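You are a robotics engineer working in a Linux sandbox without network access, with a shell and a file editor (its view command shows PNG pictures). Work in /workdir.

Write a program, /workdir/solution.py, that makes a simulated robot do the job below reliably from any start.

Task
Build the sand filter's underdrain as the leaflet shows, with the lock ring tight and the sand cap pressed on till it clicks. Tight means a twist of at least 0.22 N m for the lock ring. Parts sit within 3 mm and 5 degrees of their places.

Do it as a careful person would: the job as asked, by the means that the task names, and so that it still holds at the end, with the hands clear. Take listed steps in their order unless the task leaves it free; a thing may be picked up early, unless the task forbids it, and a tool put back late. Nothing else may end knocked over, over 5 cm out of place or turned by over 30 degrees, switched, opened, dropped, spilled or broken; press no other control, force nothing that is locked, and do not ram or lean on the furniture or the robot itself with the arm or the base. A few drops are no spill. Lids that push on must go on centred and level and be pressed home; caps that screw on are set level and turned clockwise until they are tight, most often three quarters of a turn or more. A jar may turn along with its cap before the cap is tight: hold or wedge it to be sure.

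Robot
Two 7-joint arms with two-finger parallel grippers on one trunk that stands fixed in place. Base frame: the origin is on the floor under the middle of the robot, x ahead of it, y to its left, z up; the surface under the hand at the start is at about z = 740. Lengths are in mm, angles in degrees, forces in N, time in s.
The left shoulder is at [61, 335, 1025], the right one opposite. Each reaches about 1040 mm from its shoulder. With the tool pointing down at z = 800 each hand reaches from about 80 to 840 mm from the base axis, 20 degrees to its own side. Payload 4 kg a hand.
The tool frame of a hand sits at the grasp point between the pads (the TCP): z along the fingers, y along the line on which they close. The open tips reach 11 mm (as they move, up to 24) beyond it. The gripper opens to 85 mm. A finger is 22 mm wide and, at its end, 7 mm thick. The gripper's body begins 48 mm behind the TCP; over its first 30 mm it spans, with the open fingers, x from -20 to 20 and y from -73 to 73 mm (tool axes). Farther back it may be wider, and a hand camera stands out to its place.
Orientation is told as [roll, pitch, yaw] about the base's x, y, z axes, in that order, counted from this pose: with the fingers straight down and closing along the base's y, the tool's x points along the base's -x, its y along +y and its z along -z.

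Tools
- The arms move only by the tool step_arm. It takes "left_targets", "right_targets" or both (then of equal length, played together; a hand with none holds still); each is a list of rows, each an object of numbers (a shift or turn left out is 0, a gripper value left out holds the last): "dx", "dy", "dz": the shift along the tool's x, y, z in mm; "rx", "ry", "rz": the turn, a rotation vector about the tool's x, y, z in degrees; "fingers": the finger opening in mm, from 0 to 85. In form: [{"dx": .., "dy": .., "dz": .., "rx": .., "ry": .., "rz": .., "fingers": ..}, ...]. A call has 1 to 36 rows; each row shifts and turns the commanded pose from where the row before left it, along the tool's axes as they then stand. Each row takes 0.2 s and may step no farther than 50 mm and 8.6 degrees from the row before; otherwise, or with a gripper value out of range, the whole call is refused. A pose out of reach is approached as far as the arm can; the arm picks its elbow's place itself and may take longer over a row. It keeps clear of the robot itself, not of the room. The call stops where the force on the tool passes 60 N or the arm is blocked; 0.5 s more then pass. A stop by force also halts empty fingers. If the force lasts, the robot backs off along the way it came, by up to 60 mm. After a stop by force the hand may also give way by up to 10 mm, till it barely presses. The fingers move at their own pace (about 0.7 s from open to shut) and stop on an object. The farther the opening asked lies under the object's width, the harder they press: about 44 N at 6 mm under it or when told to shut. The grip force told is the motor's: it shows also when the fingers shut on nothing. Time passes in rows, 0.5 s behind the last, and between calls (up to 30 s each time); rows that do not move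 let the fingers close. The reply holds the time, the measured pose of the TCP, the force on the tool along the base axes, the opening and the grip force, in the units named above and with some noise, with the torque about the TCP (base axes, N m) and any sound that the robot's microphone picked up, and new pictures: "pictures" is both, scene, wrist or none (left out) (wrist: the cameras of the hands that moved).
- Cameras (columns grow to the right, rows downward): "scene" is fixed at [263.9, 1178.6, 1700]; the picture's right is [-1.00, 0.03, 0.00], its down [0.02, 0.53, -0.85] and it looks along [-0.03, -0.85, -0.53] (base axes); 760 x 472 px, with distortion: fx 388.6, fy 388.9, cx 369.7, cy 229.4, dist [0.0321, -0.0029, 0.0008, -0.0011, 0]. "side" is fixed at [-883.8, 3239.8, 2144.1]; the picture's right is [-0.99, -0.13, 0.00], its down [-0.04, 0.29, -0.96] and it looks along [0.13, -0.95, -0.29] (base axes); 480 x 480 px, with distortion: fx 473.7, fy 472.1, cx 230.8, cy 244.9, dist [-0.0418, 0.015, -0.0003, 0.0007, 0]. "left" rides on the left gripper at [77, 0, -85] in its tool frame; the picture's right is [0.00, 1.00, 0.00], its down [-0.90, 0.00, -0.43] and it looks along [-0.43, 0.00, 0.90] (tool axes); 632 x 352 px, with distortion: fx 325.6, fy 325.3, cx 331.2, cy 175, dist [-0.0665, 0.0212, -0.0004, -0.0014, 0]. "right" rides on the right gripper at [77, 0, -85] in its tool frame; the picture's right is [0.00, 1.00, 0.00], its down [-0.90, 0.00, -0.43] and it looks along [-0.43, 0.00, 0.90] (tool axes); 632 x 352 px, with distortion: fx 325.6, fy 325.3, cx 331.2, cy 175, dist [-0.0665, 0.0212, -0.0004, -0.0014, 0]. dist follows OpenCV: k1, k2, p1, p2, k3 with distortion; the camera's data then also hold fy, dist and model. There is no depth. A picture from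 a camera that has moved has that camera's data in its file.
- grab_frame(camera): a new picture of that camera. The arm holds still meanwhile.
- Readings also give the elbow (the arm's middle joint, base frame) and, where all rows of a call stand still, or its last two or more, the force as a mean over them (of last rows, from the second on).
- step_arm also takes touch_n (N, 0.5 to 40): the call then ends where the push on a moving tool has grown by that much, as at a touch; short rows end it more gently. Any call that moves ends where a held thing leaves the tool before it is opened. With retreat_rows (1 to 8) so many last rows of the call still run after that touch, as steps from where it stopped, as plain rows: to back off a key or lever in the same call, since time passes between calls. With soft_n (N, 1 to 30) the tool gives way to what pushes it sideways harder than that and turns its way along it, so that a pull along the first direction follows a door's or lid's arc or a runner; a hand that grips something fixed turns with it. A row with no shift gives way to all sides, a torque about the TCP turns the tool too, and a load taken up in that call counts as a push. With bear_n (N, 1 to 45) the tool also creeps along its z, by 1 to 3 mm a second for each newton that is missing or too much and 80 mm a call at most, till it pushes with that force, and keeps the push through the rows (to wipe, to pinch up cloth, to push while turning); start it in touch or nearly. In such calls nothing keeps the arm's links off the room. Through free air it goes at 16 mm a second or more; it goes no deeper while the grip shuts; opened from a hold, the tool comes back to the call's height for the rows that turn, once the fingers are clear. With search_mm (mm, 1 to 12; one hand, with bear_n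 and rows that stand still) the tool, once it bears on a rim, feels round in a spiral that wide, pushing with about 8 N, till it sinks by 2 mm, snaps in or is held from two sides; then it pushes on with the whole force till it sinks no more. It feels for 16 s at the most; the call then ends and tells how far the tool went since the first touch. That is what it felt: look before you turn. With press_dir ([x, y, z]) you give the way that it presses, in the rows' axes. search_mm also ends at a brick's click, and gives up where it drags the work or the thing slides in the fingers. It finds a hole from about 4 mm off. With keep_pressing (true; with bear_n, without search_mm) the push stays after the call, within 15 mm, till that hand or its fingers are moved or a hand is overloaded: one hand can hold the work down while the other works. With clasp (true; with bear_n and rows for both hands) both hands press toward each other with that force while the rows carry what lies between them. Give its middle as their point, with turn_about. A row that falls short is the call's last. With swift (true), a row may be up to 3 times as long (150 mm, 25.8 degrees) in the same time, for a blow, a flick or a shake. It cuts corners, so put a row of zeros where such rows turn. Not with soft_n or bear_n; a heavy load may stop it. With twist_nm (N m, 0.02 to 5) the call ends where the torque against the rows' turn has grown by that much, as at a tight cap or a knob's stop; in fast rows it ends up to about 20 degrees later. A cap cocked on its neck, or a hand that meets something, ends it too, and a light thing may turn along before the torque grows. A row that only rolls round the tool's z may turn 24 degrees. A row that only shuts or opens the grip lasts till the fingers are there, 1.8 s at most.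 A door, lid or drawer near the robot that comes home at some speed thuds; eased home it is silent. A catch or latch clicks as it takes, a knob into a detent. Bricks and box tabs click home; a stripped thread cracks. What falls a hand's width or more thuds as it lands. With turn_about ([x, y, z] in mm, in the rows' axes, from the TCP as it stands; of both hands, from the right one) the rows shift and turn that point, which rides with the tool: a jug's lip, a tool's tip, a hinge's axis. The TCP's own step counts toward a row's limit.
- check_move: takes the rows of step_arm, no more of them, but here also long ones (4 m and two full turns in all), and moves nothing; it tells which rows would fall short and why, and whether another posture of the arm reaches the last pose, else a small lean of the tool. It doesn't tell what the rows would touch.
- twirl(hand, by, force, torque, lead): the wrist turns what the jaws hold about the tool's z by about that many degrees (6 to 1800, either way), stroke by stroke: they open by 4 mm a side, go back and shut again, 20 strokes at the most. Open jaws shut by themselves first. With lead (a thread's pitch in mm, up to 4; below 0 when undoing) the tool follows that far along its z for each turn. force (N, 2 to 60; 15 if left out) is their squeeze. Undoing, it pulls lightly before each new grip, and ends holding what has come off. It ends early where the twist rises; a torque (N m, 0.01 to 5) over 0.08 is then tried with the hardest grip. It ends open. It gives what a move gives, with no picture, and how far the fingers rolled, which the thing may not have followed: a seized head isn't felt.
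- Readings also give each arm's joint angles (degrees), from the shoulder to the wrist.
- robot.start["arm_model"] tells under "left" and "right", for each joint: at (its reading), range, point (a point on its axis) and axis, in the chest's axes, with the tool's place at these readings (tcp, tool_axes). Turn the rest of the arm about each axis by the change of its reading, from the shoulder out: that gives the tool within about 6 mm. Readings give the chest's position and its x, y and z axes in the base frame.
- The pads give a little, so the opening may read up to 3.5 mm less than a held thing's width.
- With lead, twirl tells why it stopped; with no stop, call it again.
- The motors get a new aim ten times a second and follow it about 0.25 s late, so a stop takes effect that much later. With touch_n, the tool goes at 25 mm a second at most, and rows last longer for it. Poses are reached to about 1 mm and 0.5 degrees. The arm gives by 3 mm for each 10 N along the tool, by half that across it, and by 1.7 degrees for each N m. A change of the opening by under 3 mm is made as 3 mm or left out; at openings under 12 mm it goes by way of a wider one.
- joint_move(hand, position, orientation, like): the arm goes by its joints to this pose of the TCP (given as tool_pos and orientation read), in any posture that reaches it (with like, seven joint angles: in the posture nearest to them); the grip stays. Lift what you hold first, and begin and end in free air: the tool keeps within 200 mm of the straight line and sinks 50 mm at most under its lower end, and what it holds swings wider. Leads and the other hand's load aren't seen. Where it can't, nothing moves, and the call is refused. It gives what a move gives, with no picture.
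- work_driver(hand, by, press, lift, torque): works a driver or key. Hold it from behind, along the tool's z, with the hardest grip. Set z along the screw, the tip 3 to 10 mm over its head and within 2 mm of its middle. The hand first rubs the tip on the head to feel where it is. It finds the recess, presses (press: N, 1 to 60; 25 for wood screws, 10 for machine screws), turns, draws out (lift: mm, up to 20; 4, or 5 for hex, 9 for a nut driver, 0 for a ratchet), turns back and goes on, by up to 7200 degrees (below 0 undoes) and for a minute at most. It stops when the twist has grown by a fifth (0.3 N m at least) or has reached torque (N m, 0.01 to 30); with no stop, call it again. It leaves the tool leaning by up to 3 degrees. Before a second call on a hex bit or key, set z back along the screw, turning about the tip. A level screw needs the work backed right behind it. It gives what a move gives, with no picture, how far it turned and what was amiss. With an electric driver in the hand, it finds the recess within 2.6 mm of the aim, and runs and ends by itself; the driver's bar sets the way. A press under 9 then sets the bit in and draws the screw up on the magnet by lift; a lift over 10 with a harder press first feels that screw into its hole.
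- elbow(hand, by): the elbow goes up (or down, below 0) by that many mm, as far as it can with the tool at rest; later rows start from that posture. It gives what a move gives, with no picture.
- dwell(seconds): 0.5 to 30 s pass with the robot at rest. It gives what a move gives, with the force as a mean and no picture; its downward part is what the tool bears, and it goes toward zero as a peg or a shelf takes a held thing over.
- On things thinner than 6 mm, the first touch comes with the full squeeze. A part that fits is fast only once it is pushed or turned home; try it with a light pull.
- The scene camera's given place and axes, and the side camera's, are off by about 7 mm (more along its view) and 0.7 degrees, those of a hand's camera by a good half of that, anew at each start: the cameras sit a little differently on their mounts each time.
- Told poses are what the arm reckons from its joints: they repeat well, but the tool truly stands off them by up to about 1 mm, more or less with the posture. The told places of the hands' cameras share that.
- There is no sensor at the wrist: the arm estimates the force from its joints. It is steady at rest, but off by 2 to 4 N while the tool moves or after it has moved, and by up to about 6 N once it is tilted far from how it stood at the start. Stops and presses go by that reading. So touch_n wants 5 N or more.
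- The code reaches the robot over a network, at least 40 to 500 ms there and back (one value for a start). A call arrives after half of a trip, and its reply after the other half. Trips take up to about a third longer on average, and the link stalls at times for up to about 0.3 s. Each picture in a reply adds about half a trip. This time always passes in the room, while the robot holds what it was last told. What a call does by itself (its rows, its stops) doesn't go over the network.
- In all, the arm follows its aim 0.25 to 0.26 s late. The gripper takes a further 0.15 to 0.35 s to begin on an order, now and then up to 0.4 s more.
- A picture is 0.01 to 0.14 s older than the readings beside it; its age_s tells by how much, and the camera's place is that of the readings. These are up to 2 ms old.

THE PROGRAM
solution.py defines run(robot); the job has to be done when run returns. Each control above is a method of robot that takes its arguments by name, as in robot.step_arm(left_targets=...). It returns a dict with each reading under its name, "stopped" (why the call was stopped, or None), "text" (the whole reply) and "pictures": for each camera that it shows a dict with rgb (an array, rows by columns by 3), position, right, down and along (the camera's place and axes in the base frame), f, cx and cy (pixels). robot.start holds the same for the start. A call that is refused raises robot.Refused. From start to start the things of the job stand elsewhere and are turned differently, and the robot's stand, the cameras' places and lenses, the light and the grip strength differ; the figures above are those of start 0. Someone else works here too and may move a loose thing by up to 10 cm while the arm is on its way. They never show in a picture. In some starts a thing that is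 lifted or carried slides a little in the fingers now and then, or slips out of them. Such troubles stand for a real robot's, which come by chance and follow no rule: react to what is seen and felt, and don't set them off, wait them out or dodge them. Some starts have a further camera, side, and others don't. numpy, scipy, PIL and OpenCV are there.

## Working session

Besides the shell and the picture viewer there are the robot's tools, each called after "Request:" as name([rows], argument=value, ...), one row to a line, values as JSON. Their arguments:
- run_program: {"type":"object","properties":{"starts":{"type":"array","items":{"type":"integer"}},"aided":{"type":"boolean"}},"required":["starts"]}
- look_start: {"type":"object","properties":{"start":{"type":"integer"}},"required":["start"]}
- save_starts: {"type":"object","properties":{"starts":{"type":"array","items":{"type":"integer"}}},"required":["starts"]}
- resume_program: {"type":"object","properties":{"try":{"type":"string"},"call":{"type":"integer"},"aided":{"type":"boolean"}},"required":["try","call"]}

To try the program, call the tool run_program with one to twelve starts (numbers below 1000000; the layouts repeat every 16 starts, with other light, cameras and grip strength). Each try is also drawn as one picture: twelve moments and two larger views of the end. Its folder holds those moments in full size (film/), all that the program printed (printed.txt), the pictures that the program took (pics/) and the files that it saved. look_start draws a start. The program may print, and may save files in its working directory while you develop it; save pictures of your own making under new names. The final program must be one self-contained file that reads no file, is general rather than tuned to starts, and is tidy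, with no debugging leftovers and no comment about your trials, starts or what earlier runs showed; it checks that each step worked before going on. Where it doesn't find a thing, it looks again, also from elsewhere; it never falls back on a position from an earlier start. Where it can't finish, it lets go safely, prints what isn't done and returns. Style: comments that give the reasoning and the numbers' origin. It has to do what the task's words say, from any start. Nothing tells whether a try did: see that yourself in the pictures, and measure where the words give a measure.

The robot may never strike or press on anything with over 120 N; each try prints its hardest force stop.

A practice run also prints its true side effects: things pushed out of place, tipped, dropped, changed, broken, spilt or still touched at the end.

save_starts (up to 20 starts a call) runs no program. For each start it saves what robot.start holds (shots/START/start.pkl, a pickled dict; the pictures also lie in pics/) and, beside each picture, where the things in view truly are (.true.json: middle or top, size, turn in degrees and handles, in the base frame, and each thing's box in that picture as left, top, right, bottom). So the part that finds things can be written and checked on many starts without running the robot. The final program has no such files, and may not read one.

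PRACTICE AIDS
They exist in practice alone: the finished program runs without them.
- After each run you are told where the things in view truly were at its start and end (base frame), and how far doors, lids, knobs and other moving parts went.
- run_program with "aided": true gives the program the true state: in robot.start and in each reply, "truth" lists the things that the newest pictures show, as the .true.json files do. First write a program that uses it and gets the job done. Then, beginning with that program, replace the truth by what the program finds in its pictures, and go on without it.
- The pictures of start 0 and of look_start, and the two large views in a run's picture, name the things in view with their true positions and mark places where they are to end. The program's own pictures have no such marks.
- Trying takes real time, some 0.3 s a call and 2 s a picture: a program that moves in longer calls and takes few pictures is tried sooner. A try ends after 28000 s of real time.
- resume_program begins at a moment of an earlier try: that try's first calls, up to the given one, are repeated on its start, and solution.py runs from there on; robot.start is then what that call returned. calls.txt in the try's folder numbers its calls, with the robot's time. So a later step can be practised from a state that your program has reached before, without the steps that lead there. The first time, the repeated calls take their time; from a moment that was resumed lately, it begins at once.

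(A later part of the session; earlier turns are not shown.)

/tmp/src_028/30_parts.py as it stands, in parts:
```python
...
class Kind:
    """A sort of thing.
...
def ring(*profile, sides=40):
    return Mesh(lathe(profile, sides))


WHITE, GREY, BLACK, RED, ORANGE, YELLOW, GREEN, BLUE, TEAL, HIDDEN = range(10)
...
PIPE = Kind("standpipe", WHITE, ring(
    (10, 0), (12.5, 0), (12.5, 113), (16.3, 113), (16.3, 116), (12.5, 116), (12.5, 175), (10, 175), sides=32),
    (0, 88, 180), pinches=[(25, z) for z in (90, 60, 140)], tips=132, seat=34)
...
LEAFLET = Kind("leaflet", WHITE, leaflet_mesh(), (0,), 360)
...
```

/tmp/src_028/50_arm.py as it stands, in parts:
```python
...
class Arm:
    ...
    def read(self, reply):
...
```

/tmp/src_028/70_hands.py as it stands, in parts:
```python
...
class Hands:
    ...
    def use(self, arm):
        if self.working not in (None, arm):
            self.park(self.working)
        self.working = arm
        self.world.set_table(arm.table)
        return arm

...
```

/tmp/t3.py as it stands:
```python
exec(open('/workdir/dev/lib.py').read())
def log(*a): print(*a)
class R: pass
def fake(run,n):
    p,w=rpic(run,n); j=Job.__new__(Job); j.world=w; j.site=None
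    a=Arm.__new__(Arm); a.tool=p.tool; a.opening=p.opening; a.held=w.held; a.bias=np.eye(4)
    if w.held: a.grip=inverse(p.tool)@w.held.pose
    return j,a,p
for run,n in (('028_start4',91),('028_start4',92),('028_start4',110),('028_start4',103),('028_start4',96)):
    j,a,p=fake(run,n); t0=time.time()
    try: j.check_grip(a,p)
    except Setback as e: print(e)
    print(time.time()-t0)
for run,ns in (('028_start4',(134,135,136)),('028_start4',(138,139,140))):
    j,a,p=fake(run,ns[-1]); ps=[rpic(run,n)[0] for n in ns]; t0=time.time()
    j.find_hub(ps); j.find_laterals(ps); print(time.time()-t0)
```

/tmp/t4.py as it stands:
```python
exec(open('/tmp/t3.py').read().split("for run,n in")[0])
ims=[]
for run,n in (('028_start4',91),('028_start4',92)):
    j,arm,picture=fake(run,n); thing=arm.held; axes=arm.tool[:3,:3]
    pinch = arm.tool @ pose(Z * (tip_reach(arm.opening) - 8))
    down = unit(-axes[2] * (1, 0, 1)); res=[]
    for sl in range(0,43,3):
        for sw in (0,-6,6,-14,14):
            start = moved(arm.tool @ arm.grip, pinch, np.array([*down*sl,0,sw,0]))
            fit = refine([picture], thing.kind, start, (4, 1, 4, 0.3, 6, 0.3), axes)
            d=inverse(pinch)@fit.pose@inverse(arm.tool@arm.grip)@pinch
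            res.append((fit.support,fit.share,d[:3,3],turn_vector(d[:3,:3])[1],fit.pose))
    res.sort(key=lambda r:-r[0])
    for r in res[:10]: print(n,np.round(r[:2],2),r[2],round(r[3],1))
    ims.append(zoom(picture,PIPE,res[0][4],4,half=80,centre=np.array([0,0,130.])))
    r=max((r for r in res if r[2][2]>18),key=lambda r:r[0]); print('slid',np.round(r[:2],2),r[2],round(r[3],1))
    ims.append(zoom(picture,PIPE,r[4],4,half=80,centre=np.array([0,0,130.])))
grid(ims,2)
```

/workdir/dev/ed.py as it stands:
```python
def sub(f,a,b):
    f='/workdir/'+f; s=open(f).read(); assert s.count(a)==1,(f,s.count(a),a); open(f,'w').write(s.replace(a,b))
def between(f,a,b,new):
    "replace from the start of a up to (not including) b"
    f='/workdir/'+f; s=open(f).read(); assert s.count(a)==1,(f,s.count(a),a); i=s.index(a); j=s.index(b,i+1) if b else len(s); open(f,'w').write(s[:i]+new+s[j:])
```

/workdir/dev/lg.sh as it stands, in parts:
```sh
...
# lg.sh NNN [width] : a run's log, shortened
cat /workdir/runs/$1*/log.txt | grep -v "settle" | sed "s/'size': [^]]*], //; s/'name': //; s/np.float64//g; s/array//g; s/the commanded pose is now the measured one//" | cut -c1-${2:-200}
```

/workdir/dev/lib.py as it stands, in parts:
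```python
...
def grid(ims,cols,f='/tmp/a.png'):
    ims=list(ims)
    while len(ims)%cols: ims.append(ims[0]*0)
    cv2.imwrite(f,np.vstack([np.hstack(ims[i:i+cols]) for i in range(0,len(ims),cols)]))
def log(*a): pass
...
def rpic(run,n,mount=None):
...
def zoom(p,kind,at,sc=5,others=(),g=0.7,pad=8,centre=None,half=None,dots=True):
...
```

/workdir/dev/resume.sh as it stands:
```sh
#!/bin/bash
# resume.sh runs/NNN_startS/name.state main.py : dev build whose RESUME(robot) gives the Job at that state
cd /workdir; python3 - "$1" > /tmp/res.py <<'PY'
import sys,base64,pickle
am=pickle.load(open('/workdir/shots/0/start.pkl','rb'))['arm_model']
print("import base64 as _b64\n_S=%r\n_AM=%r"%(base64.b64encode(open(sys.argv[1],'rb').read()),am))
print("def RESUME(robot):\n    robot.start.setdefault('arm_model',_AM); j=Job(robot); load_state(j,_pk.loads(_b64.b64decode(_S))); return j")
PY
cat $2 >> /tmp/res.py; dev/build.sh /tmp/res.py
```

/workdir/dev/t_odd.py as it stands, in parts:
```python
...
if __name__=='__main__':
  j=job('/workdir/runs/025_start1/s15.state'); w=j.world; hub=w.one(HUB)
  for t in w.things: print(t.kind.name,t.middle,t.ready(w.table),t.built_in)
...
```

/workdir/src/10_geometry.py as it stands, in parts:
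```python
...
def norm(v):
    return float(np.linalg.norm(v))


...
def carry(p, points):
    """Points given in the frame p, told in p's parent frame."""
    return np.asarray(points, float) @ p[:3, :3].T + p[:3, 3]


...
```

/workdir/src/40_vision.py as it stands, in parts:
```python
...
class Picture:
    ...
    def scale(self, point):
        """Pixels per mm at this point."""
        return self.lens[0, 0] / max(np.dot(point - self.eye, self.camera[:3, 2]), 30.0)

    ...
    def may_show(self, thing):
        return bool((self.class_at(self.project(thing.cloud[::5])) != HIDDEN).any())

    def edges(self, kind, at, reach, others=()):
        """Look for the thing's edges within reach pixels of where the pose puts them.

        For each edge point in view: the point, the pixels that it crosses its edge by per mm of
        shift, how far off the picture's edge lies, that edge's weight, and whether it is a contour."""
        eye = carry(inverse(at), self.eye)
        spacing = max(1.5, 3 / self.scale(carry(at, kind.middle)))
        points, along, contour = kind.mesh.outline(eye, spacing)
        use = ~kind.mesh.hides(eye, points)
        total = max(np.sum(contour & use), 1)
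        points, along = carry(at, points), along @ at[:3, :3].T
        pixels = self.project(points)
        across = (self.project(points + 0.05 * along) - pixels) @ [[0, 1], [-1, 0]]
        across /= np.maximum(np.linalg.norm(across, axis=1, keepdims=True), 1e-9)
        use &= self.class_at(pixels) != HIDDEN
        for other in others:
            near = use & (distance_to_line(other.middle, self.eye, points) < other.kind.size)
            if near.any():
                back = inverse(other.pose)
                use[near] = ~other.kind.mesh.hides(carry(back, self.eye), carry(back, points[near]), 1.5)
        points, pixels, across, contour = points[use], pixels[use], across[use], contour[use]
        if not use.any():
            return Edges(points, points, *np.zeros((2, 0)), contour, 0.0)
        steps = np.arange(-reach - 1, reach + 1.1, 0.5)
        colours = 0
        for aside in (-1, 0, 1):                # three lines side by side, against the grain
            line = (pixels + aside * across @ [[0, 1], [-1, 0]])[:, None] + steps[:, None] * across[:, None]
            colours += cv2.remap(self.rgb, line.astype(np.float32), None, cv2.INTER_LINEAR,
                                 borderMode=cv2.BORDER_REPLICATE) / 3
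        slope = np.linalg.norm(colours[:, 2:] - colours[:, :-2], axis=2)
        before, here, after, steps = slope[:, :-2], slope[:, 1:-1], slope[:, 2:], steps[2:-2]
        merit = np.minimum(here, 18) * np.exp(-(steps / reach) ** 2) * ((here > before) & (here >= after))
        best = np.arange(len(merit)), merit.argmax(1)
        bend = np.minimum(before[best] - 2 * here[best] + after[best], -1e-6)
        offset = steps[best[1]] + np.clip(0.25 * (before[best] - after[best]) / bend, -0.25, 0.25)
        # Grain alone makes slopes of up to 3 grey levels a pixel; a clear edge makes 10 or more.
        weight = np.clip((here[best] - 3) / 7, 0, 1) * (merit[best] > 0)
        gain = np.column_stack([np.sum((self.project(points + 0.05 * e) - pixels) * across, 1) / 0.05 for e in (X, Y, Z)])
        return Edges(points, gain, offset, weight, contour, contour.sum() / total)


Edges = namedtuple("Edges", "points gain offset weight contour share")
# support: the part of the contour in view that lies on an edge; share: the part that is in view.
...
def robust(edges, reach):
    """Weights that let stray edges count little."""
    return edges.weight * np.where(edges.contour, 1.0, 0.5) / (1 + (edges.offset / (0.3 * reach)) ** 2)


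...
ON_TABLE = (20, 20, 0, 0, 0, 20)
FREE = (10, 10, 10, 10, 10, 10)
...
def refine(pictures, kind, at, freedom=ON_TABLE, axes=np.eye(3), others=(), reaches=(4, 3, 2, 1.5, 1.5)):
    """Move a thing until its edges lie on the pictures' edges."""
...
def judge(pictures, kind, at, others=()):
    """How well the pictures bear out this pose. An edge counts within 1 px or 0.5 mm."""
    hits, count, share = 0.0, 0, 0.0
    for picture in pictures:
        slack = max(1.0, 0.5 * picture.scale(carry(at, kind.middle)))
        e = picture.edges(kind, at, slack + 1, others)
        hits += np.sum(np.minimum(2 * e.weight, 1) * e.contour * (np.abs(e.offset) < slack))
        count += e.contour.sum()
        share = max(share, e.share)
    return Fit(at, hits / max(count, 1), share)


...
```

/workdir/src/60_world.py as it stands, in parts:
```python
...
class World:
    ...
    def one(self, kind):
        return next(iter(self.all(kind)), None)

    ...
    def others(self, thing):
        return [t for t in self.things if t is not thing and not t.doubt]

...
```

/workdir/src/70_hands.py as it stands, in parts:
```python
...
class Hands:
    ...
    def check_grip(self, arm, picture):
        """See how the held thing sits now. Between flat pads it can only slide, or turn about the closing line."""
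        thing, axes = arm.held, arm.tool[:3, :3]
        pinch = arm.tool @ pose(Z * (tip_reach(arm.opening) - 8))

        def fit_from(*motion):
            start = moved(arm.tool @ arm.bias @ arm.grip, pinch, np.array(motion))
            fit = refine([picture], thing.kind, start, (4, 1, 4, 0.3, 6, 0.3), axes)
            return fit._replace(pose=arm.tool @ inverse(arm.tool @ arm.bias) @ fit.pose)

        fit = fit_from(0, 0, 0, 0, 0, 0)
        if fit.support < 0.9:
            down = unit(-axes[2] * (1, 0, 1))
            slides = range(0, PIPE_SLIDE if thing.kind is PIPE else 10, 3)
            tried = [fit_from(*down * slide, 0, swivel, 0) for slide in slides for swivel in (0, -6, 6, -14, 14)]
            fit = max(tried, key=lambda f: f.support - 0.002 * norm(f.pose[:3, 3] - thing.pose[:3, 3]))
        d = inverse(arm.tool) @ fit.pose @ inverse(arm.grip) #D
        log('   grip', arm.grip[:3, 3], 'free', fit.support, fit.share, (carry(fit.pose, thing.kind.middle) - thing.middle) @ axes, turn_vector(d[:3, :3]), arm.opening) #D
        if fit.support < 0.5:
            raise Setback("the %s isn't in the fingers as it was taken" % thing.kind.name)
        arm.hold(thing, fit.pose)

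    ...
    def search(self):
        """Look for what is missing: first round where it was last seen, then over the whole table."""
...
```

View /tmp/a.png

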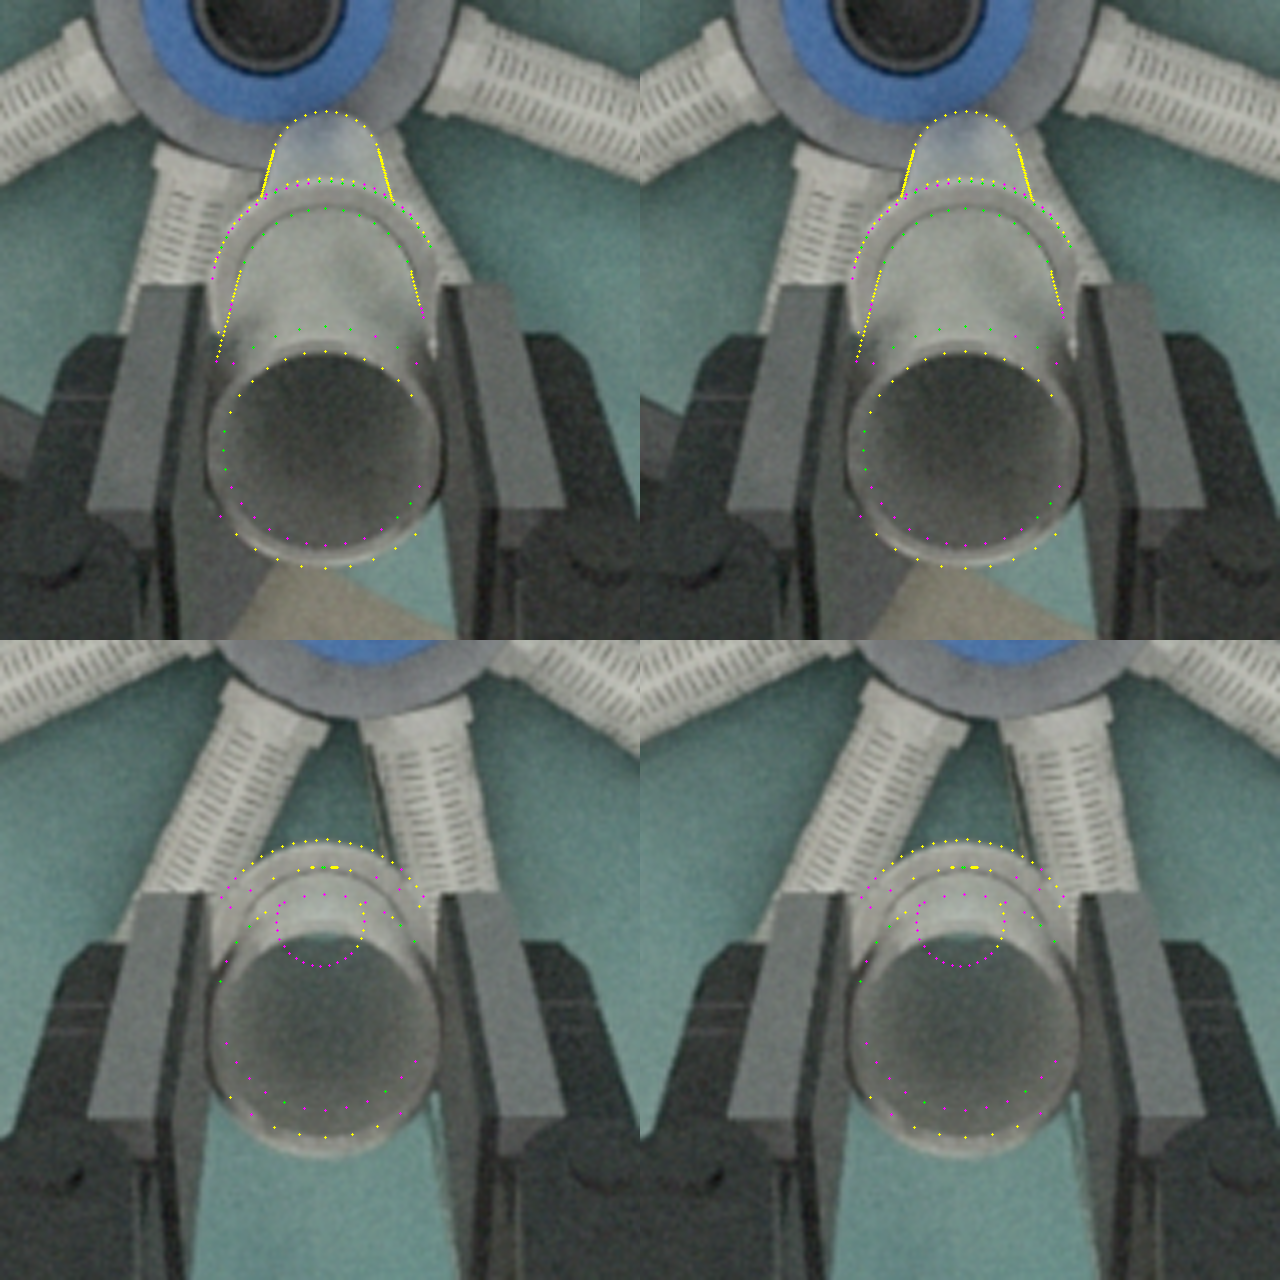

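```bash
cd /workdir && export OMP_NUM_THREADS=1 OPENBLAS_NUM_THREADS=1 && cat > /tmp/t5.py <<'EOF'
exec(open('/workdir/dev/lib.py').read())
import collections
res=collections.defaultdict(list)
for run in ('028_start4','028_start6','028_start7'):
    for f in sorted(glob.glob('/workdir/runs/%s/p*.pkl'%run))[24::2]:
        n=int(f[-7:-4]); p,w=rpic(run,n)
        for t in w.things:
            if t.kind is LEAFLET or t.doubt or not p.may_show(t): continue
            fit=refine([p],t.kind,t.pose,FREE if t is w.held else ON_TABLE,others=w.others(t),reaches=(3,2,1.5,1.5))
            if fit.share>0.5: res[t.kind.name,'held' if t is w.held else 'in' if t.built_in else 'loose'].append(fit.support)
for k in sorted(res): print(k,len(res[k]),np.percentile(res[k],(0,5,25,50,75)))
EOF
python3 /tmp/t5.py > /tmp/before.txt; python3 - <<'EOF'
import sys; sys.path.insert(0,'/workdir/dev')
from ed import *
sub('src/40_vision.py','''        across /= np.maximum(np.linalg.norm(across, axis=1, keepdims=True), 1e-9)
''','''        length = np.maximum(np.linalg.norm(across, axis=1), 1e-9)
        across /= length[:, None]
''')
sub('src/40_vision.py','''        points, pixels, across, contour = points[use], pixels[use], across[use], contour[use]
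        if not use.any():
            return Edges(points, points, *np.zeros((2, 0)), contour, 0.0)''','''        points, pixels, across, contour = points[use], pixels[use], across[use], contour[use]
        if not use.any():
            return Edges(points, points, *np.zeros((3, 0)), contour, 0.0)''')
sub('src/40_vision.py','''return Edges(points, gain, offset, weight, contour, contour.sum() / total)''','''span = length[use] / 0.05 / self.scale(carry(at, kind.middle))
        return Edges(points, gain, offset, weight, span, contour, contour.sum() / total)''')
sub('src/40_vision.py','"points gain offset weight contour share"','"points gain offset weight span contour share"')
sub('src/40_vision.py','''        For each edge point in view: the point, the pixels that it crosses its edge by per mm of
        shift, how far off the picture's edge lies, that edge's weight, and whether it is a contour."""''','''        For each edge point in view: the point, the pixels that it crosses its edge by per mm of shift, how far off
        the picture's edge lies, that edge's weight, how much edge the point stands for, and whether it is a contour."""''')
sub('src/40_vision.py','return edges.weight * np.where','return edges.weight * edges.span * np.where')
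sub('src/40_vision.py','''        hits += np.sum(np.minimum(2 * e.weight, 1) * e.contour * (np.abs(e.offset) < slack))
        count += e.contour.sum()''','''        hits += np.sum(np.minimum(2 * e.weight, 1) * e.span * e.contour * (np.abs(e.offset) < slack))
        count += np.sum(e.span * e.contour)''')
EOF
python3 /tmp/t5.py > /tmp/after.txt; paste /tmp/before.txt /tmp/after.txt | column -t -s$'\t'; python3 /tmp/t4.py; python3 /tmp/t3.py | sed 's/np.float64//g; s/array//g'
```

```text
91 [0.74 0.68] [-6.33  0.11 20.72] -6.3
91 [0.71 0.77] [-8.2   0.19 26.29] -0.2
91 [0.65 0.61] [-3.29  0.12 12.45] -6.2
91 [0.64 0.62] [-5.45  0.03 16.36] -5.7
91 [0.64 0.79] [-8.99  0.65 31.3 ] -5.4
91 [0.64 0.85] [-8.82  0.12 32.8 ] 5.1
91 [0.63 0.82] [-9.64  0.63 33.92] -6.5
91 [0.62 0.78] [-7.92  0.61 28.81] -5.2
91 [0.61 0.74] [-7.29  0.17 24.56] -0.5
91 [0.61 0.8 ] [-9.22  0.2  29.71] -0.6
slid [0.74 0.68] [-6.33  0.11 20.72] -6.3
92 [0.66 0.8 ] [-9.71  0.14 35.31] -0.0
92 [0.65 0.79] [-9.2   0.1  34.11] -0.5
92 [0.64 0.75] [-7.12  0.14 29.69] -1.1
92 [0.61 0.78] [-6.83  0.25 21.5 ] -14.7
92 [0.61 0.85] [-4.65 -0.14 16.76] -14.1
92 [0.6  0.65] [-7.22  0.09 24.97] -5.9
92 [0.6  0.67] [-7.1   0.02 25.4 ] -5.3
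92 [0.55 0.82] [-10.41  -0.2   40.47] -6.4
92 [0.54 0.74] [-10.51   0.01  37.21] -5.6
92 [0.54 0.8 ] [-2.62 -0.07  9.46] -13.5
slid [0.66 0.8 ] [-9.71  0.14 35.31] -0.0
   grip [-41.94   0.   152.3 ] free 0.7389203442741875 0.6829268292682927 [-11.89   0.1   18.46] [ 0.02 -6.26  0.01] 24.9
0.9005320072174072
   grip [-40.73  -0.   152.77] free 0.6615422423676957 0.7980769230769231 [-9.71  0.11 35.31] [ 0.03 -0.01  0.01] 24.4
0.8744161128997803
   grip [ -0.05   0.   156.36] free 0.7459386123106329 0.6617647058823529 [0.35 0.06 0.68] [-0.   -0.56 -0.  ] 24.9
1.0917413234710693
   grip [-121.68    0.     82.94] free 0.6395583430078999 0.6754966887417219 [-1.26 -0.07  1.12] [ 0.03 -0.5   0.05] 24.9
1.055774211883545
   grip [-121.53    0.     82.9 ] free 0.516399999270024 0.6278026905829597 [-8.36  0.16  9.11] [0.02 4.95 0.03] 24.9
1.1342222690582275
   refit lock ring 0.9650725583122765 0.7126436781609196 [551.71  26.3  786.24] moved [-0.01 -0.77  0.  ] -5.1483047250042805e-06
   laterals 8 -36.768257573586176 [([ 4.1, -5.4]), ([ 3.9, -5.4]), ([ 2.5, -3.7]), ([4.3, 5.8]), ([4. , 5.5]), ([3.9, 5.3]), ([ 4.9, -6.4]), ([4.2, 5.8])]
3.027277708053589
   refit lock ring 0.9537157230225781 0.7159090909090909 [551.76  26.27 786.24] moved [ 0.09 -0.03  0.  ] -1.544491068338471e-05
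   laterals 8 -36.72083251211809 [([ 3.9, -5.5]), ([ 4. , -5.5]), ([ 2.5, -3.5]), ([4.5, 5.9]), ([4. , 5.6]), ([1., 2.]), ([ 5.2, -6.4]), ([4.2, 5.8])]
2.929553747177124bash: column: command not found
```

```bash
cd /workdir && export OMP_NUM_THREADS=1 OPENBLAS_NUM_THREADS=1; paste /tmp/before.txt /tmp/after.txt | sed 's/\t([^)]*)/   ->/'; cat > /tmp/t6.py <<'EOF'
exec(open('/workdir/dev/lib.py').read())
ims=[]
for run,n in (('028_start4',109),('028_start4',110),('028_start4',90),('028_start4',103)):
    p,w=rpic(run,n); t=w.one(PIPE)
    f=refine([p],PIPE,t.pose,(4,2,4,.3,6,2),p.tool[:3,:3])
    print(f.support)
    ims.append(zoom(p,PIPE,f.pose,4,half=85,centre=np.array([0,0,150.])))
grid(ims,2)
EOF
python3 /tmp/t6.py
```

```text
('diffuser basket', 'held') 2 [0.84 0.85 0.87 0.89 0.92]   -> 2 [0.84 0.84 0.86 0.89 0.92]
('diffuser basket', 'in') 3 [0.69 0.7  0.74 0.78 0.81]   -> 3 [0.69 0.69 0.72 0.76 0.8 ]
('diffuser basket', 'loose') 27 [0.48 0.59 0.74 0.8  0.83]   -> 27 [0.47 0.56 0.73 0.79 0.82]
('diffuser shield', 'held') 1 [0.86 0.86 0.86 0.86 0.86]   -> 1 [0.86 0.86 0.86 0.86 0.86]
('diffuser shield', 'in') 22 [0.56 0.62 0.79 0.82 0.86]   -> 22 [0.5  0.63 0.81 0.85 0.88]
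('diffuser shield', 'loose') 13 [0.71 0.74 0.83 0.88 0.92]   -> 13 [0.72 0.75 0.83 0.88 0.92]
('filter hub', 'held') 1 [0.8 0.8 0.8 0.8 0.8]   -> 1 [0.85 0.85 0.85 0.85 0.85]
('filter hub', 'in') 1 [0.71 0.71 0.71 0.71 0.71]   -> 1 [0.71 0.71 0.71 0.71 0.71]
('filter hub', 'loose') 5 [0.67 0.67 0.69 0.77 0.81]   -> 5 [0.71 0.71 0.72 0.79 0.87]
('hub cover', 'held') 1 [0.87 0.87 0.87 0.87 0.87]   -> 1 [0.86 0.86 0.86 0.86 0.86]
('hub cover', 'in') 9 [0.33 0.42 0.79 0.81 0.89]   -> 9 [0.38 0.44 0.8  0.81 0.89]
('hub cover', 'loose') 10 [0.67 0.69 0.78 0.85 0.9 ]   -> 10 [0.64 0.66 0.78 0.85 0.9 ]
('lock ring', 'held') 3 [0.73 0.74 0.8  0.87 0.89]   -> 3 [0.67 0.69 0.77 0.87 0.91]
('lock ring', 'in') 26 [0.4  0.85 0.95 0.97 0.98]   -> 26 [0.4  0.78 0.95 0.96 0.98]
('lock ring', 'loose') 13 [0.79 0.8  0.83 0.86 0.9 ]   -> 13 [0.77 0.77 0.82 0.85 0.91]
('pipe holder', 'loose') 31 [0.79 0.84 0.86 0.91 0.93]   -> 31 [0.8  0.84 0.88 0.92 0.94]
('sand cap', 'held') 3 [1. 1. 1. 1. 1.]   -> 3 [1. 1. 1. 1. 1.]
('sand cap', 'in') 18 [0.98 0.99 1.   1.   1.  ]   -> 18 [0.97 0.98 1.   1.   1.  ]
('sand cap', 'loose') 23 [0.82 0.91 0.96 1.   1.  ]   -> 23 [0.78 0.93 0.98 1.   1.  ]
('sealing ring', 'held') 1 [0.98 0.98 0.98 0.98 0.98]   -> 1 [0.98 0.98 0.98 0.98 0.98]
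('sealing ring', 'in') 5 [0.27 0.31 0.48 0.91 0.95]   -> 5 [0.23 0.29 0.51 0.91 0.95]
('sealing ring', 'loose') 10 [0.75 0.82 0.9  0.93 0.96]   -> 10 [0.75 0.81 0.89 0.94 0.96]
('slotted lateral', 'held') 10 [0.93 0.93 0.93 0.94 0.96]   -> 10 [0.92 0.92 0.93 0.94 0.94]
('slotted lateral', 'in') 295 [0.1  0.35 0.51 0.69 0.92]   -> 297 [0.12 0.36 0.52 0.74 0.92]
('slotted lateral', 'loose') 53 [0.45 0.61 0.89 0.93 0.95]   -> 53 [0.44 0.59 0.89 0.92 0.96]
('standpipe', 'held') 3 [0.61 0.63 0.72 0.82 0.83]   -> 3 [0.55 0.56 0.61 0.66 0.76]
('standpipe', 'in') 4 [0.72 0.72 0.73 0.77 0.85]   -> 4 [0.61 0.61 0.62 0.67 0.78]
('standpipe', 'loose') 12 [0.06 0.19 0.56 0.79 0.89]   -> 12 [0.04 0.18 0.45 0.7  0.85]
0.8363456332628936
0.6691716990379242
0.7273565946740982
0.6481431352443326
```

View /tmp/a.png

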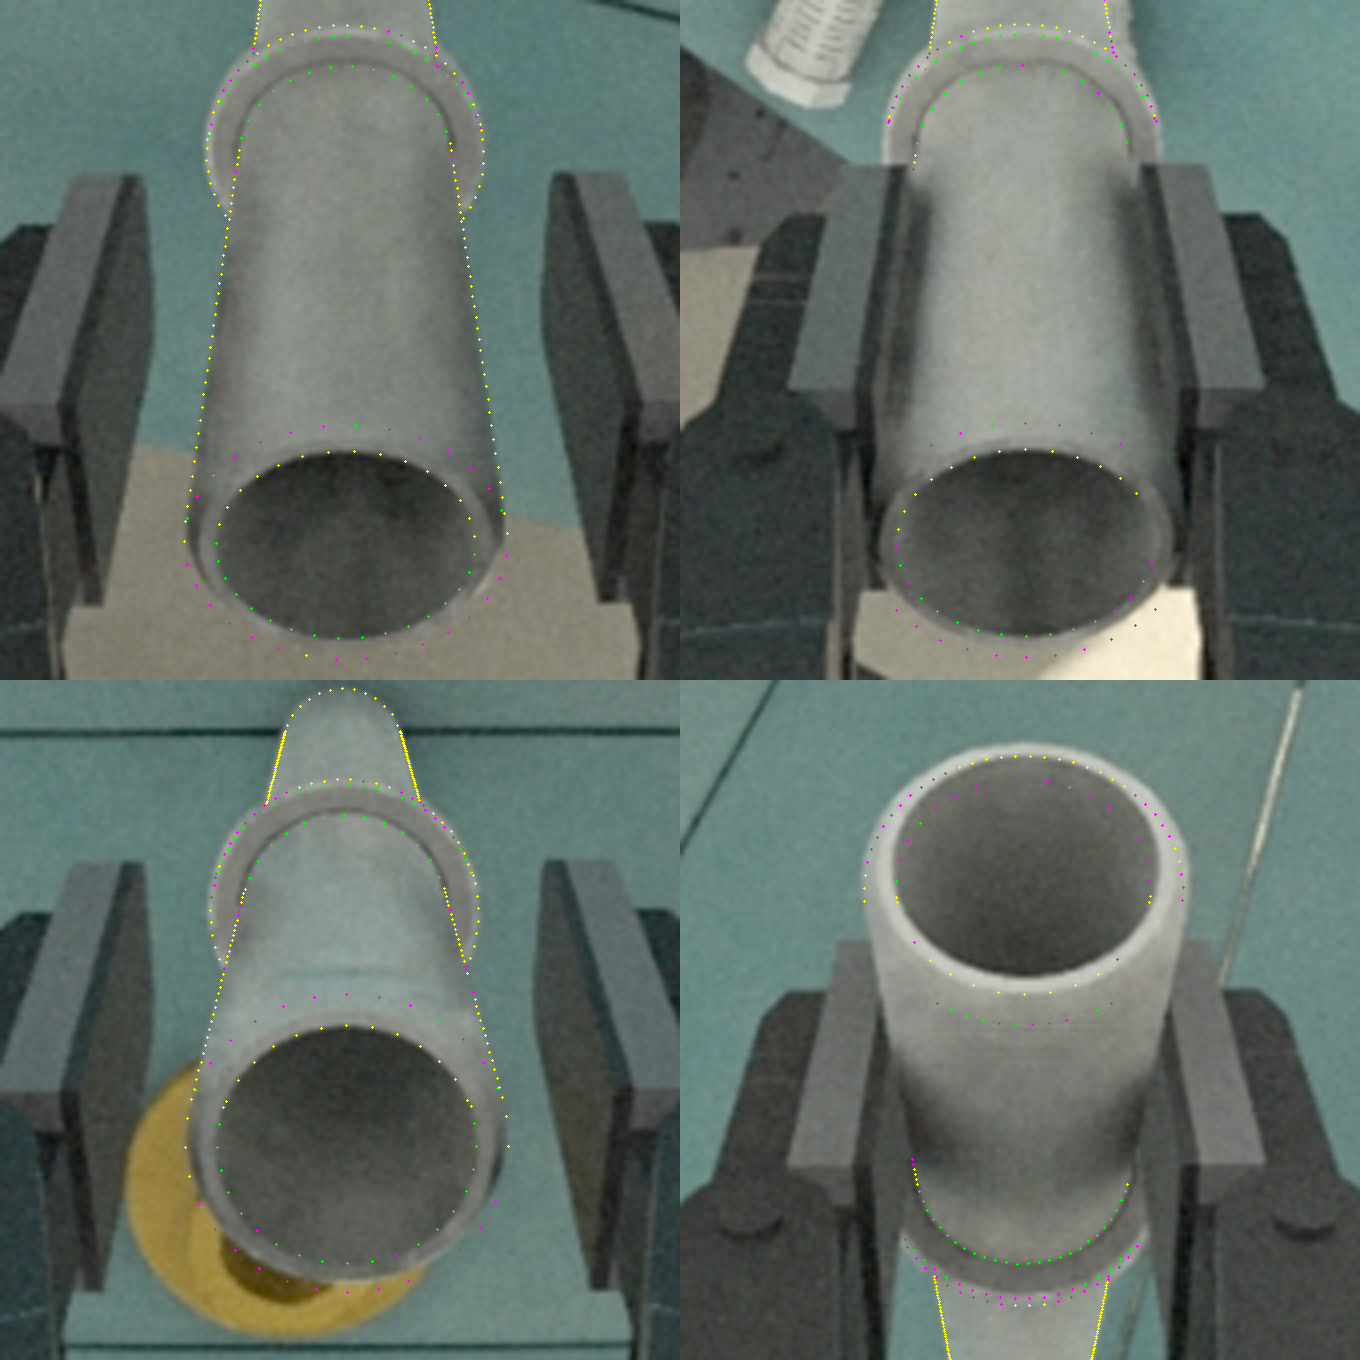

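```bash
cd /workdir && export OMP_NUM_THREADS=1 OPENBLAS_NUM_THREADS=1; cat > /tmp/t7.py <<'EOF'
exec(open('/workdir/dev/lib.py').read())
import re
cases=[]
for run in ('028_start4','028_start6','028_start7','025_start1'):
    L=open('/workdir/runs/%s/log.txt'%run).read().split('\n')
    for i,l in enumerate(L):
        if 'PICK standpipe' in l and ' 827.' in l:
            ns=[int(re.search(r'pic (\d+)',x).group(1)) for x in L[i:i+12] if ' pic ' in x][:3]
            for k,n in enumerate(ns):
                if (run,n)==('028_start4',91): continue
                p,w=rpic(run,n); cases.append((p,w.one(PIPE).pose,k==2))
print(len(cases))
def kind(v):
    ri,rt,c,rc,z0,z1,r0,rf,cf,top=v
    return Kind('p',WHITE,ring((ri,0),(rf,0),(12.5,cf),(12.5,z0),(r0,z0),(rc,z0+1.2),(rc,z1),(12.5,z1),(12.5,top-c),(rt,top),(ri,top),sides=32),(0,))
def score(v):
    k=kind(v); s=[]
    for p,at,held in cases:
        f=refine([p],k,at,(2,1,2,.3,2,.3) if held else (3,3,.5,.3,.3,0),p.tool[:3,:3] if held else np.eye(3),reaches=(3,2,1.5))
        e=p.edges(k,f.pose,3); w=e.span*np.where(e.contour,1,.3)
        s.append(np.sum(w*np.minimum(2*e.weight,1)*np.exp(-(e.offset/.9)**2))/w.sum())
    return np.mean(s)
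v=np.array([10,11.2,2.5,16.5,113,116,16.0,11.5,1.5,175]); best=score(v); print(best)
for st in (.6,.3,.15):
    for rep in range(2):
        for i in range(len(v)):
            for d in (st,-st):
                u=v.copy(); u[i]+=d*(2 if i in(2,4,5,8,9) else 1)
                if u[6]>u[3] or u[7]>12.5 or u[8]<.2 or u[5]-u[4]<1.3 or u[1]<u[0]+.3 or u[7]<u[0]+.3: continue
                s=score(u)
                if s>best: best,v=s,u; break
    print(st,best,v)
EOF
time python3 /tmp/t7.py
```

```text
17
0.7163561655259647
0.6 0.7660010360337255 [ 10.   11.2   1.3  16.5 111.8 116.   15.4  12.1   0.3 175. ]
0.3 0.7761382857990173 [ 10.   11.5   1.3  16.5 112.4 116.6  15.4  12.1   1.5 175. ]
0.15 0.7761382857990173 [ 10.   11.5   1.3  16.5 112.4 116.6  15.4  12.1   1.5 175. ]
real	0m37.195s
user	0m37.094s
sys	0m0.084s
```

```bash
cd /workdir && export OMP_NUM_THREADS=1 OPENBLAS_NUM_THREADS=1; python3 - <<'EOF'
import sys; sys.path.insert(0,'/workdir/dev')
from ed import *
sub('src/30_parts.py','''    (10, 0), (12.5, 0), (12.5, 113), (16.3, 113), (16.3, 116), (12.5, 116), (12.5, 175), (10, 175), sides=32),''',
'''    (10, 0), (12, 0), (12.5, 1.5), (12.5, 112.4), (15.4, 112.4), (16.5, 113.6), (16.5, 116.4), (12.5, 116.4),
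    (12.5, 173.6), (11.4, 175), (10, 175), sides=32),''')
EOF
python3 /tmp/t5.py | grep pipe; python3 /tmp/t4.py; python3 /tmp/t3.py | sed 's/np.float64//g; s/array//g' | head -10
```

```text
('pipe holder', 'loose') 31 [0.8  0.84 0.88 0.92 0.94]
('standpipe', 'held') 3 [0.51 0.52 0.56 0.62 0.77]
('standpipe', 'in') 4 [0.58 0.59 0.62 0.69 0.8 ]
('standpipe', 'loose') 12 [0.06 0.18 0.45 0.86 0.9 ]
91 [0.75 0.72] [-8.06 -0.06 24.31] -6.1
91 [0.74 0.74] [-6.91  0.19 23.81] -0.7
91 [0.67 0.76] [-8.25  0.18 26.31] -0.3
91 [0.66 0.67] [-6.61 -0.11 19.99] -6.1
91 [0.65 0.58] [-3.17  0.2  12.14] -6.4
91 [0.65 0.61] [-5.56  0.04 16.49] -5.7
91 [0.65 0.79] [-9.21  0.25 28.94] -0.5
91 [0.63 0.76] [-7.96  0.57 28.66] -5.3
91 [0.62 0.82] [-7.07  0.08 29.68] 4.7
91 [0.6  0.67] [-6.1   0.01 19.84] -6.1
slid [0.75 0.72] [-8.06 -0.06 24.31] -6.1
92 [0.7  0.76] [-7.8   0.17 31.22] -1.0
92 [0.69 0.84] [-4.93 -0.02 16.7 ] -14.0
92 [0.65 0.78] [-8.63  0.18 32.71] -0.8
92 [0.65 0.83] [-4.99  0.06 16.65] -13.8
92 [0.64 0.61] [-6.34 -0.01 23.53] -5.9
92 [0.61 0.76] [-6.62  0.13 20.84] -14.8
92 [0.59 0.8 ] [-9.89  0.18 35.6 ] -0.0
92 [0.57 0.74] [-7.37  0.14 27.86] -0.5
92 [0.54 0.8 ] [-2.38 -0.06  8.99] -13.5
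92 [0.54 0.75] [-9.56  0.07 34.74] -5.9
slid [0.7  0.76] [-7.8   0.17 31.22] -1.0
   grip [-41.94   0.   152.3 ] free 0.7516424499565669 0.7207792207792207 [-13.46  -0.07  22.12] [ 0.01 -6.07  0.  ] 24.9
1.090402603149414
   grip [-40.73  -0.   152.77] free 0.7049710493278645 0.7611940298507462 [-8.7   0.19 30.91] [-0.03 -0.99 -0.01] 24.4
0.890404224395752
   grip [ -0.05   0.   156.36] free 0.8097799878641645 0.6605839416058394 [-0.27  0.07 -0.17] [0.03 0.01 0.  ] 24.9
1.305185079574585
   grip [-121.68    0.     82.94] free 0.6732474511534098 0.6554054054054054 [ 0.28 -0.05 -0.64] [ 0.05 -0.35  0.09] 24.9
0.9193682670593262
   grip [-121.53    0.     82.9 ] free 0.5386563266598099 0.62 [-10.2    0.16  11.76] [0.02 6.15 0.04] 24.9
0.9421637058258057
```

```bash
cd /workdir && export OMP_NUM_THREADS=1 OPENBLAS_NUM_THREADS=1; python3 - <<'EOF'
import sys; sys.path.insert(0,'/workdir/dev')
from ed import *
sub('src/40_vision.py','span = length[use] / 0.05 / self.scale(carry(at, kind.middle))','span = 0.5 + 0.5 * length[use] / 0.05 / self.scale(carry(at, kind.middle))')
sub('src/40_vision.py','''        return self.lens[0, 0] / max(np.dot(point - self.eye, self.camera[:3, 2]), 30.0)''','''        return self.lens[0, 0] / np.maximum((point - self.eye) @ self.camera[:3, 2], 30.0)''')
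sub('src/40_vision.py','"""Pixels per mm at this point."""','"""Pixels per mm at this point, or at each of these."""')
between('src/40_vision.py','''        slack = max(1.0, 0.5 * picture.scale''','        count += ','''        e = picture.edges(kind, at, max(1.0, 0.5 * picture.scale(carry(at, kind.middle))) + 1, others)
        near = np.abs(e.offset) < np.maximum(1.0, 0.5 * picture.scale(e.points))
        hits += np.sum(np.minimum(2 * e.weight, 1) * e.span * e.contour * near)
''')
EOF
python3 /tmp/t5.py > /tmp/after.txt; paste /tmp/before.txt /tmp/after.txt | sed 's/\t([^)]*)/   ->/' | grep "standpipe\|lateral"; python3 /tmp/t4.py; python3 /tmp/t3.py | sed 's/np.float64//g; s/array//g' | head -10
```

```text
('slotted lateral', 'held') 10 [0.93 0.93 0.93 0.94 0.96]   -> 10 [0.93 0.94 0.94 0.95 0.95]
('slotted lateral', 'in') 295 [0.1  0.35 0.51 0.69 0.92]   -> 296 [0.12 0.37 0.51 0.71 0.92]
('slotted lateral', 'loose') 53 [0.45 0.61 0.89 0.93 0.95]   -> 53 [0.43 0.62 0.9  0.93 0.95]
('standpipe', 'held') 3 [0.61 0.63 0.72 0.82 0.83]   -> 3 [0.6  0.62 0.72 0.84 0.9 ]
('standpipe', 'in') 4 [0.72 0.72 0.73 0.77 0.85]   -> 4 [0.65 0.65 0.66 0.73 0.83]
('standpipe', 'loose') 12 [0.06 0.19 0.56 0.79 0.89]   -> 12 [0.06 0.18 0.54 0.88 0.92]
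91 [0.87 0.74] [-6.84  0.4  23.78] -0.6
91 [0.87 0.76] [-7.81  0.39 25.54] -0.4
91 [0.82 0.78] [-8.66  0.49 28.28] -0.6
91 [0.74 0.72] [-7.93  0.01 24.14] -6.1
91 [0.74 0.81] [-9.24  0.55 29.88] -0.5
91 [0.72 0.72] [-5.7   0.42 20.3 ] -0.5
91 [0.71 0.81] [-9.05  0.63 32.12] -6.3
91 [0.69 0.84] [-10.45   0.58  33.89] -0.8
91 [0.69 0.55] [-1.86  0.2   9.45] -6.5
91 [0.69 0.81] [-9.49  0.59 33.41] -6.7
slid [0.87 0.74] [-6.84  0.4  23.78] -0.6
92 [0.79 0.83] [-4.49  0.15 16.02] -14.3
92 [0.74 0.84] [-5.24 -0.05 16.83] -13.9
92 [0.69 0.76] [-7.85  0.16 31.35] -0.9
92 [0.66 0.78] [-8.54  0.15 32.72] -0.7
92 [0.62 0.77] [-6.32  0.1  20.47] -15.0
92 [0.62 0.77] [-7.    0.08 21.72] -14.9
92 [0.6 0.7] [-3.36  0.22 12.29] -12.7
92 [0.59 0.51] [-1.69  0.25  2.47] -5.4
92 [0.58 0.74] [-7.53  0.08 28.08] -0.4
92 [0.57 0.81] [-9.96  0.06 35.95] 0.2
slid [0.69 0.76] [-7.85  0.16 31.35] -0.9
   grip [-41.94   0.   152.3 ] free 0.8738781826998375 0.7414634146341463 [-7.38  0.69 23.59] [-0.29 -0.6  -0.09] 24.9
1.0986170768737793
   grip [-40.73  -0.   152.77] free 0.7915029819671321 0.8299319727891157 [-16.83   0.14  10.02] [  0.01 -14.29   0.  ] 24.4
0.8981409072875977
   grip [ -0.05   0.   156.36] free 0.8469739187991663 0.6605839416058394 [-0.2   0.07 -0.2 ] [0.03 0.04 0.  ] 24.9
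1.362562656402588
   grip [-121.68    0.     82.94] free 0.8587432323021492 0.6554054054054054 [ 0.35 -0.07 -0.77] [ 0.07 -0.36  0.12] 24.9
1.3154304027557373
   grip [-121.53    0.     82.9 ] free 0.658250587594292 0.8513513513513513 [-14.29   0.07  20.35] [ 0.01 13.25  0.01] 24.9
1.295013427734375
```

View /tmp/a.png

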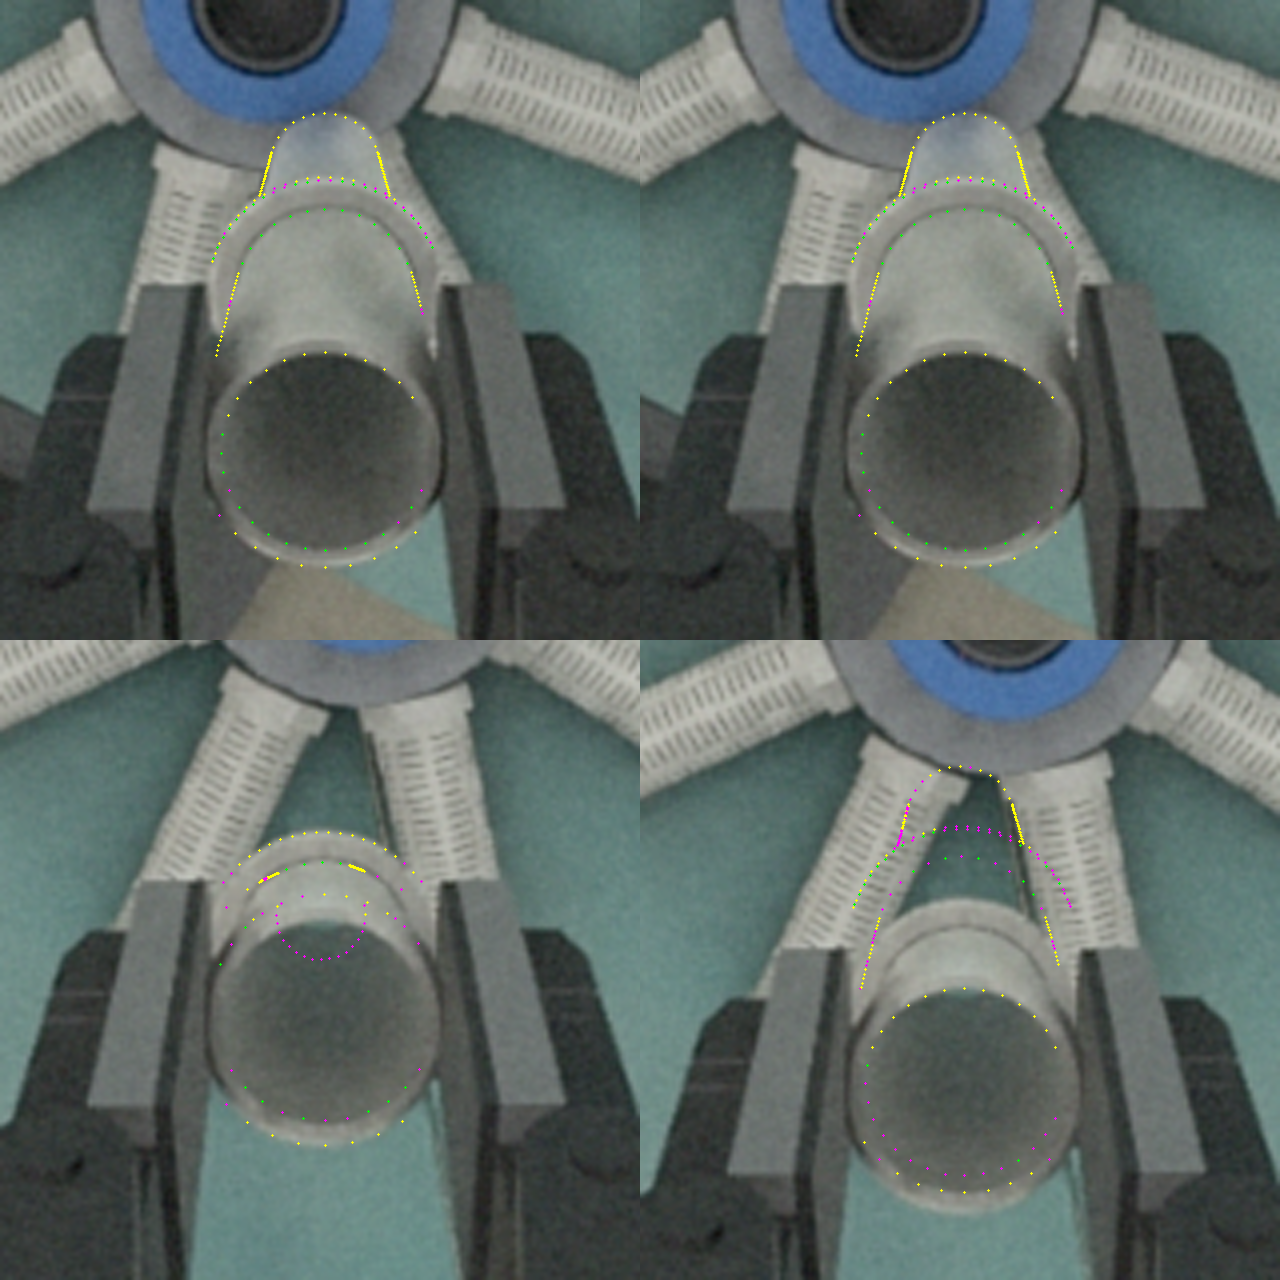

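```bash
cd /workdir && export OMP_NUM_THREADS=1 OPENBLAS_NUM_THREADS=1; python3 - <<'EOF'
import sys; sys.path.insert(0,'/workdir/dev')
from ed import *
sub('src/70_hands.py','for swivel in (0, -6, 6, -14, 14)]','for swivel in range(-15, 16, 5)]')
EOF
cat dev/m_b.py; grep "STATE\|press 25\|laterals 1" runs/028_start4/log.txt | tail -14; dev/resume.sh runs/028_start4/s31.state dev/m_b.py
```

```text
def run(robot):
    import traceback
    j=RESUME(robot)
    try: j.build(); j.finish(); print(j.left_to_do())
    except Exception: print(traceback.format_exc()[-900:]); log(traceback.format_exc())
[812] STATE s27 calls 511
[834] STATE s28 calls 529
[850] STATE s29 calls 541
[868] STATE s30 calls 555
[879]    press 25 219.07 [-2.3  0.4 24.3] ['heard: thud', 'heard: snap']
[880] STATE s31 calls 565
[891]    laterals 1 -36.44 [array([3.3, 4.5])]
[900] STATE s32 calls 576
[912] STATE s33 calls 585
[923] STATE s34 calls 594
[950] STATE s35 calls 609
[961] STATE s36 calls 618
[972] STATE s37 calls 627
[983] STATE s38 calls 636
2287 solution.py
```

Request:
resume_program(try="028_start4", call=565, aided=true)

```text
start 4: the program ran to its end; ended at 1018 s after 58 calls; force stops 0; side effects: none; picture: runs/029_start4/film.png
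truly, at the start (base frame, mm): filter hub middle [778.0, 60.0, 772.0], turned -1.0 degrees; slotted lateral middle [723.0, 502.0, 754.0], turned -93.0 degrees; slotted lateral middle [776.0, 311.0, 754.0], turned 112.0 degrees; slotted lateral middle [580.0, 215.0, 754.0], turned -16.0 degrees; slotted lateral middle [488.0, 265.0, 754.0], turned -91.0 degrees; slotted lateral middle [482.0, 504.0, 754.0], turned -76.0 degrees; slotted lateral middle [644.0, 569.0, 754.0], turned -61.0 degrees; slotted lateral middle [633.0, 403.0, 754.0], turned 91.0 degrees; slotted lateral middle [758.0, 220.0, 754.0], turned 180.0 degrees; hub cover middle [538.0, -311.0, 747.0], turned 118.0 degrees; sealing ring middle [548.0, -175.0, 744.0], turned -146.0 degrees; standpipe middle [829.0, -247.0, 827.0], turned 27.0 degrees; diffuser basket middle [653.0, 75.0, 756.0], turned -13.0 degrees; diffuser shield middle [789.0, -354.0, 746.0], turned -165.0 degrees; lock ring middle [503.0, -24.0, 748.0], turned -95.0 degrees; sand cap middle [732.0, -68.0, 751.0], turned 19.0 degrees
truly, at the end (base frame, mm): filter hub middle [551.0, 27.0, 772.0], turned -37.0 degrees; slotted lateral middle [469.0, 14.0, 754.0], turned -170.0 degrees; slotted lateral middle [618.0, -24.0, 754.0], turned -38.0 degrees; slotted lateral middle [634.0, 38.0, 754.0], turned 7.0 degrees; slotted lateral middle [539.0, 109.0, 754.0], turned 100.0 degrees; slotted lateral middle [501.0, -40.0, 754.0], turned -127.0 degrees; slotted lateral middle [564.0, -56.0, 754.0], turned -80.0 degrees; slotted lateral middle [602.0, 94.0, 754.0], turned 52.0 degrees; slotted lateral middle [484.0, 76.0, 754.0], turned 145.0 degrees; hub cover middle [552.0, 26.0, 771.0], turned 121.0 degrees; sealing ring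 middle [552.0, 27.0, 782.0], turned -157.0 degrees; standpipe middle [552.0, 26.0, 861.0], turned 162.0 degrees; diffuser basket middle [551.0, 27.0, 905.0], turned -28.0 degrees; diffuser shield middle [551.0, 26.0, 927.0], turned -125.0 degrees; lock ring middle [551.0, 27.0, 794.0], turned 30.0 degrees
[]
```

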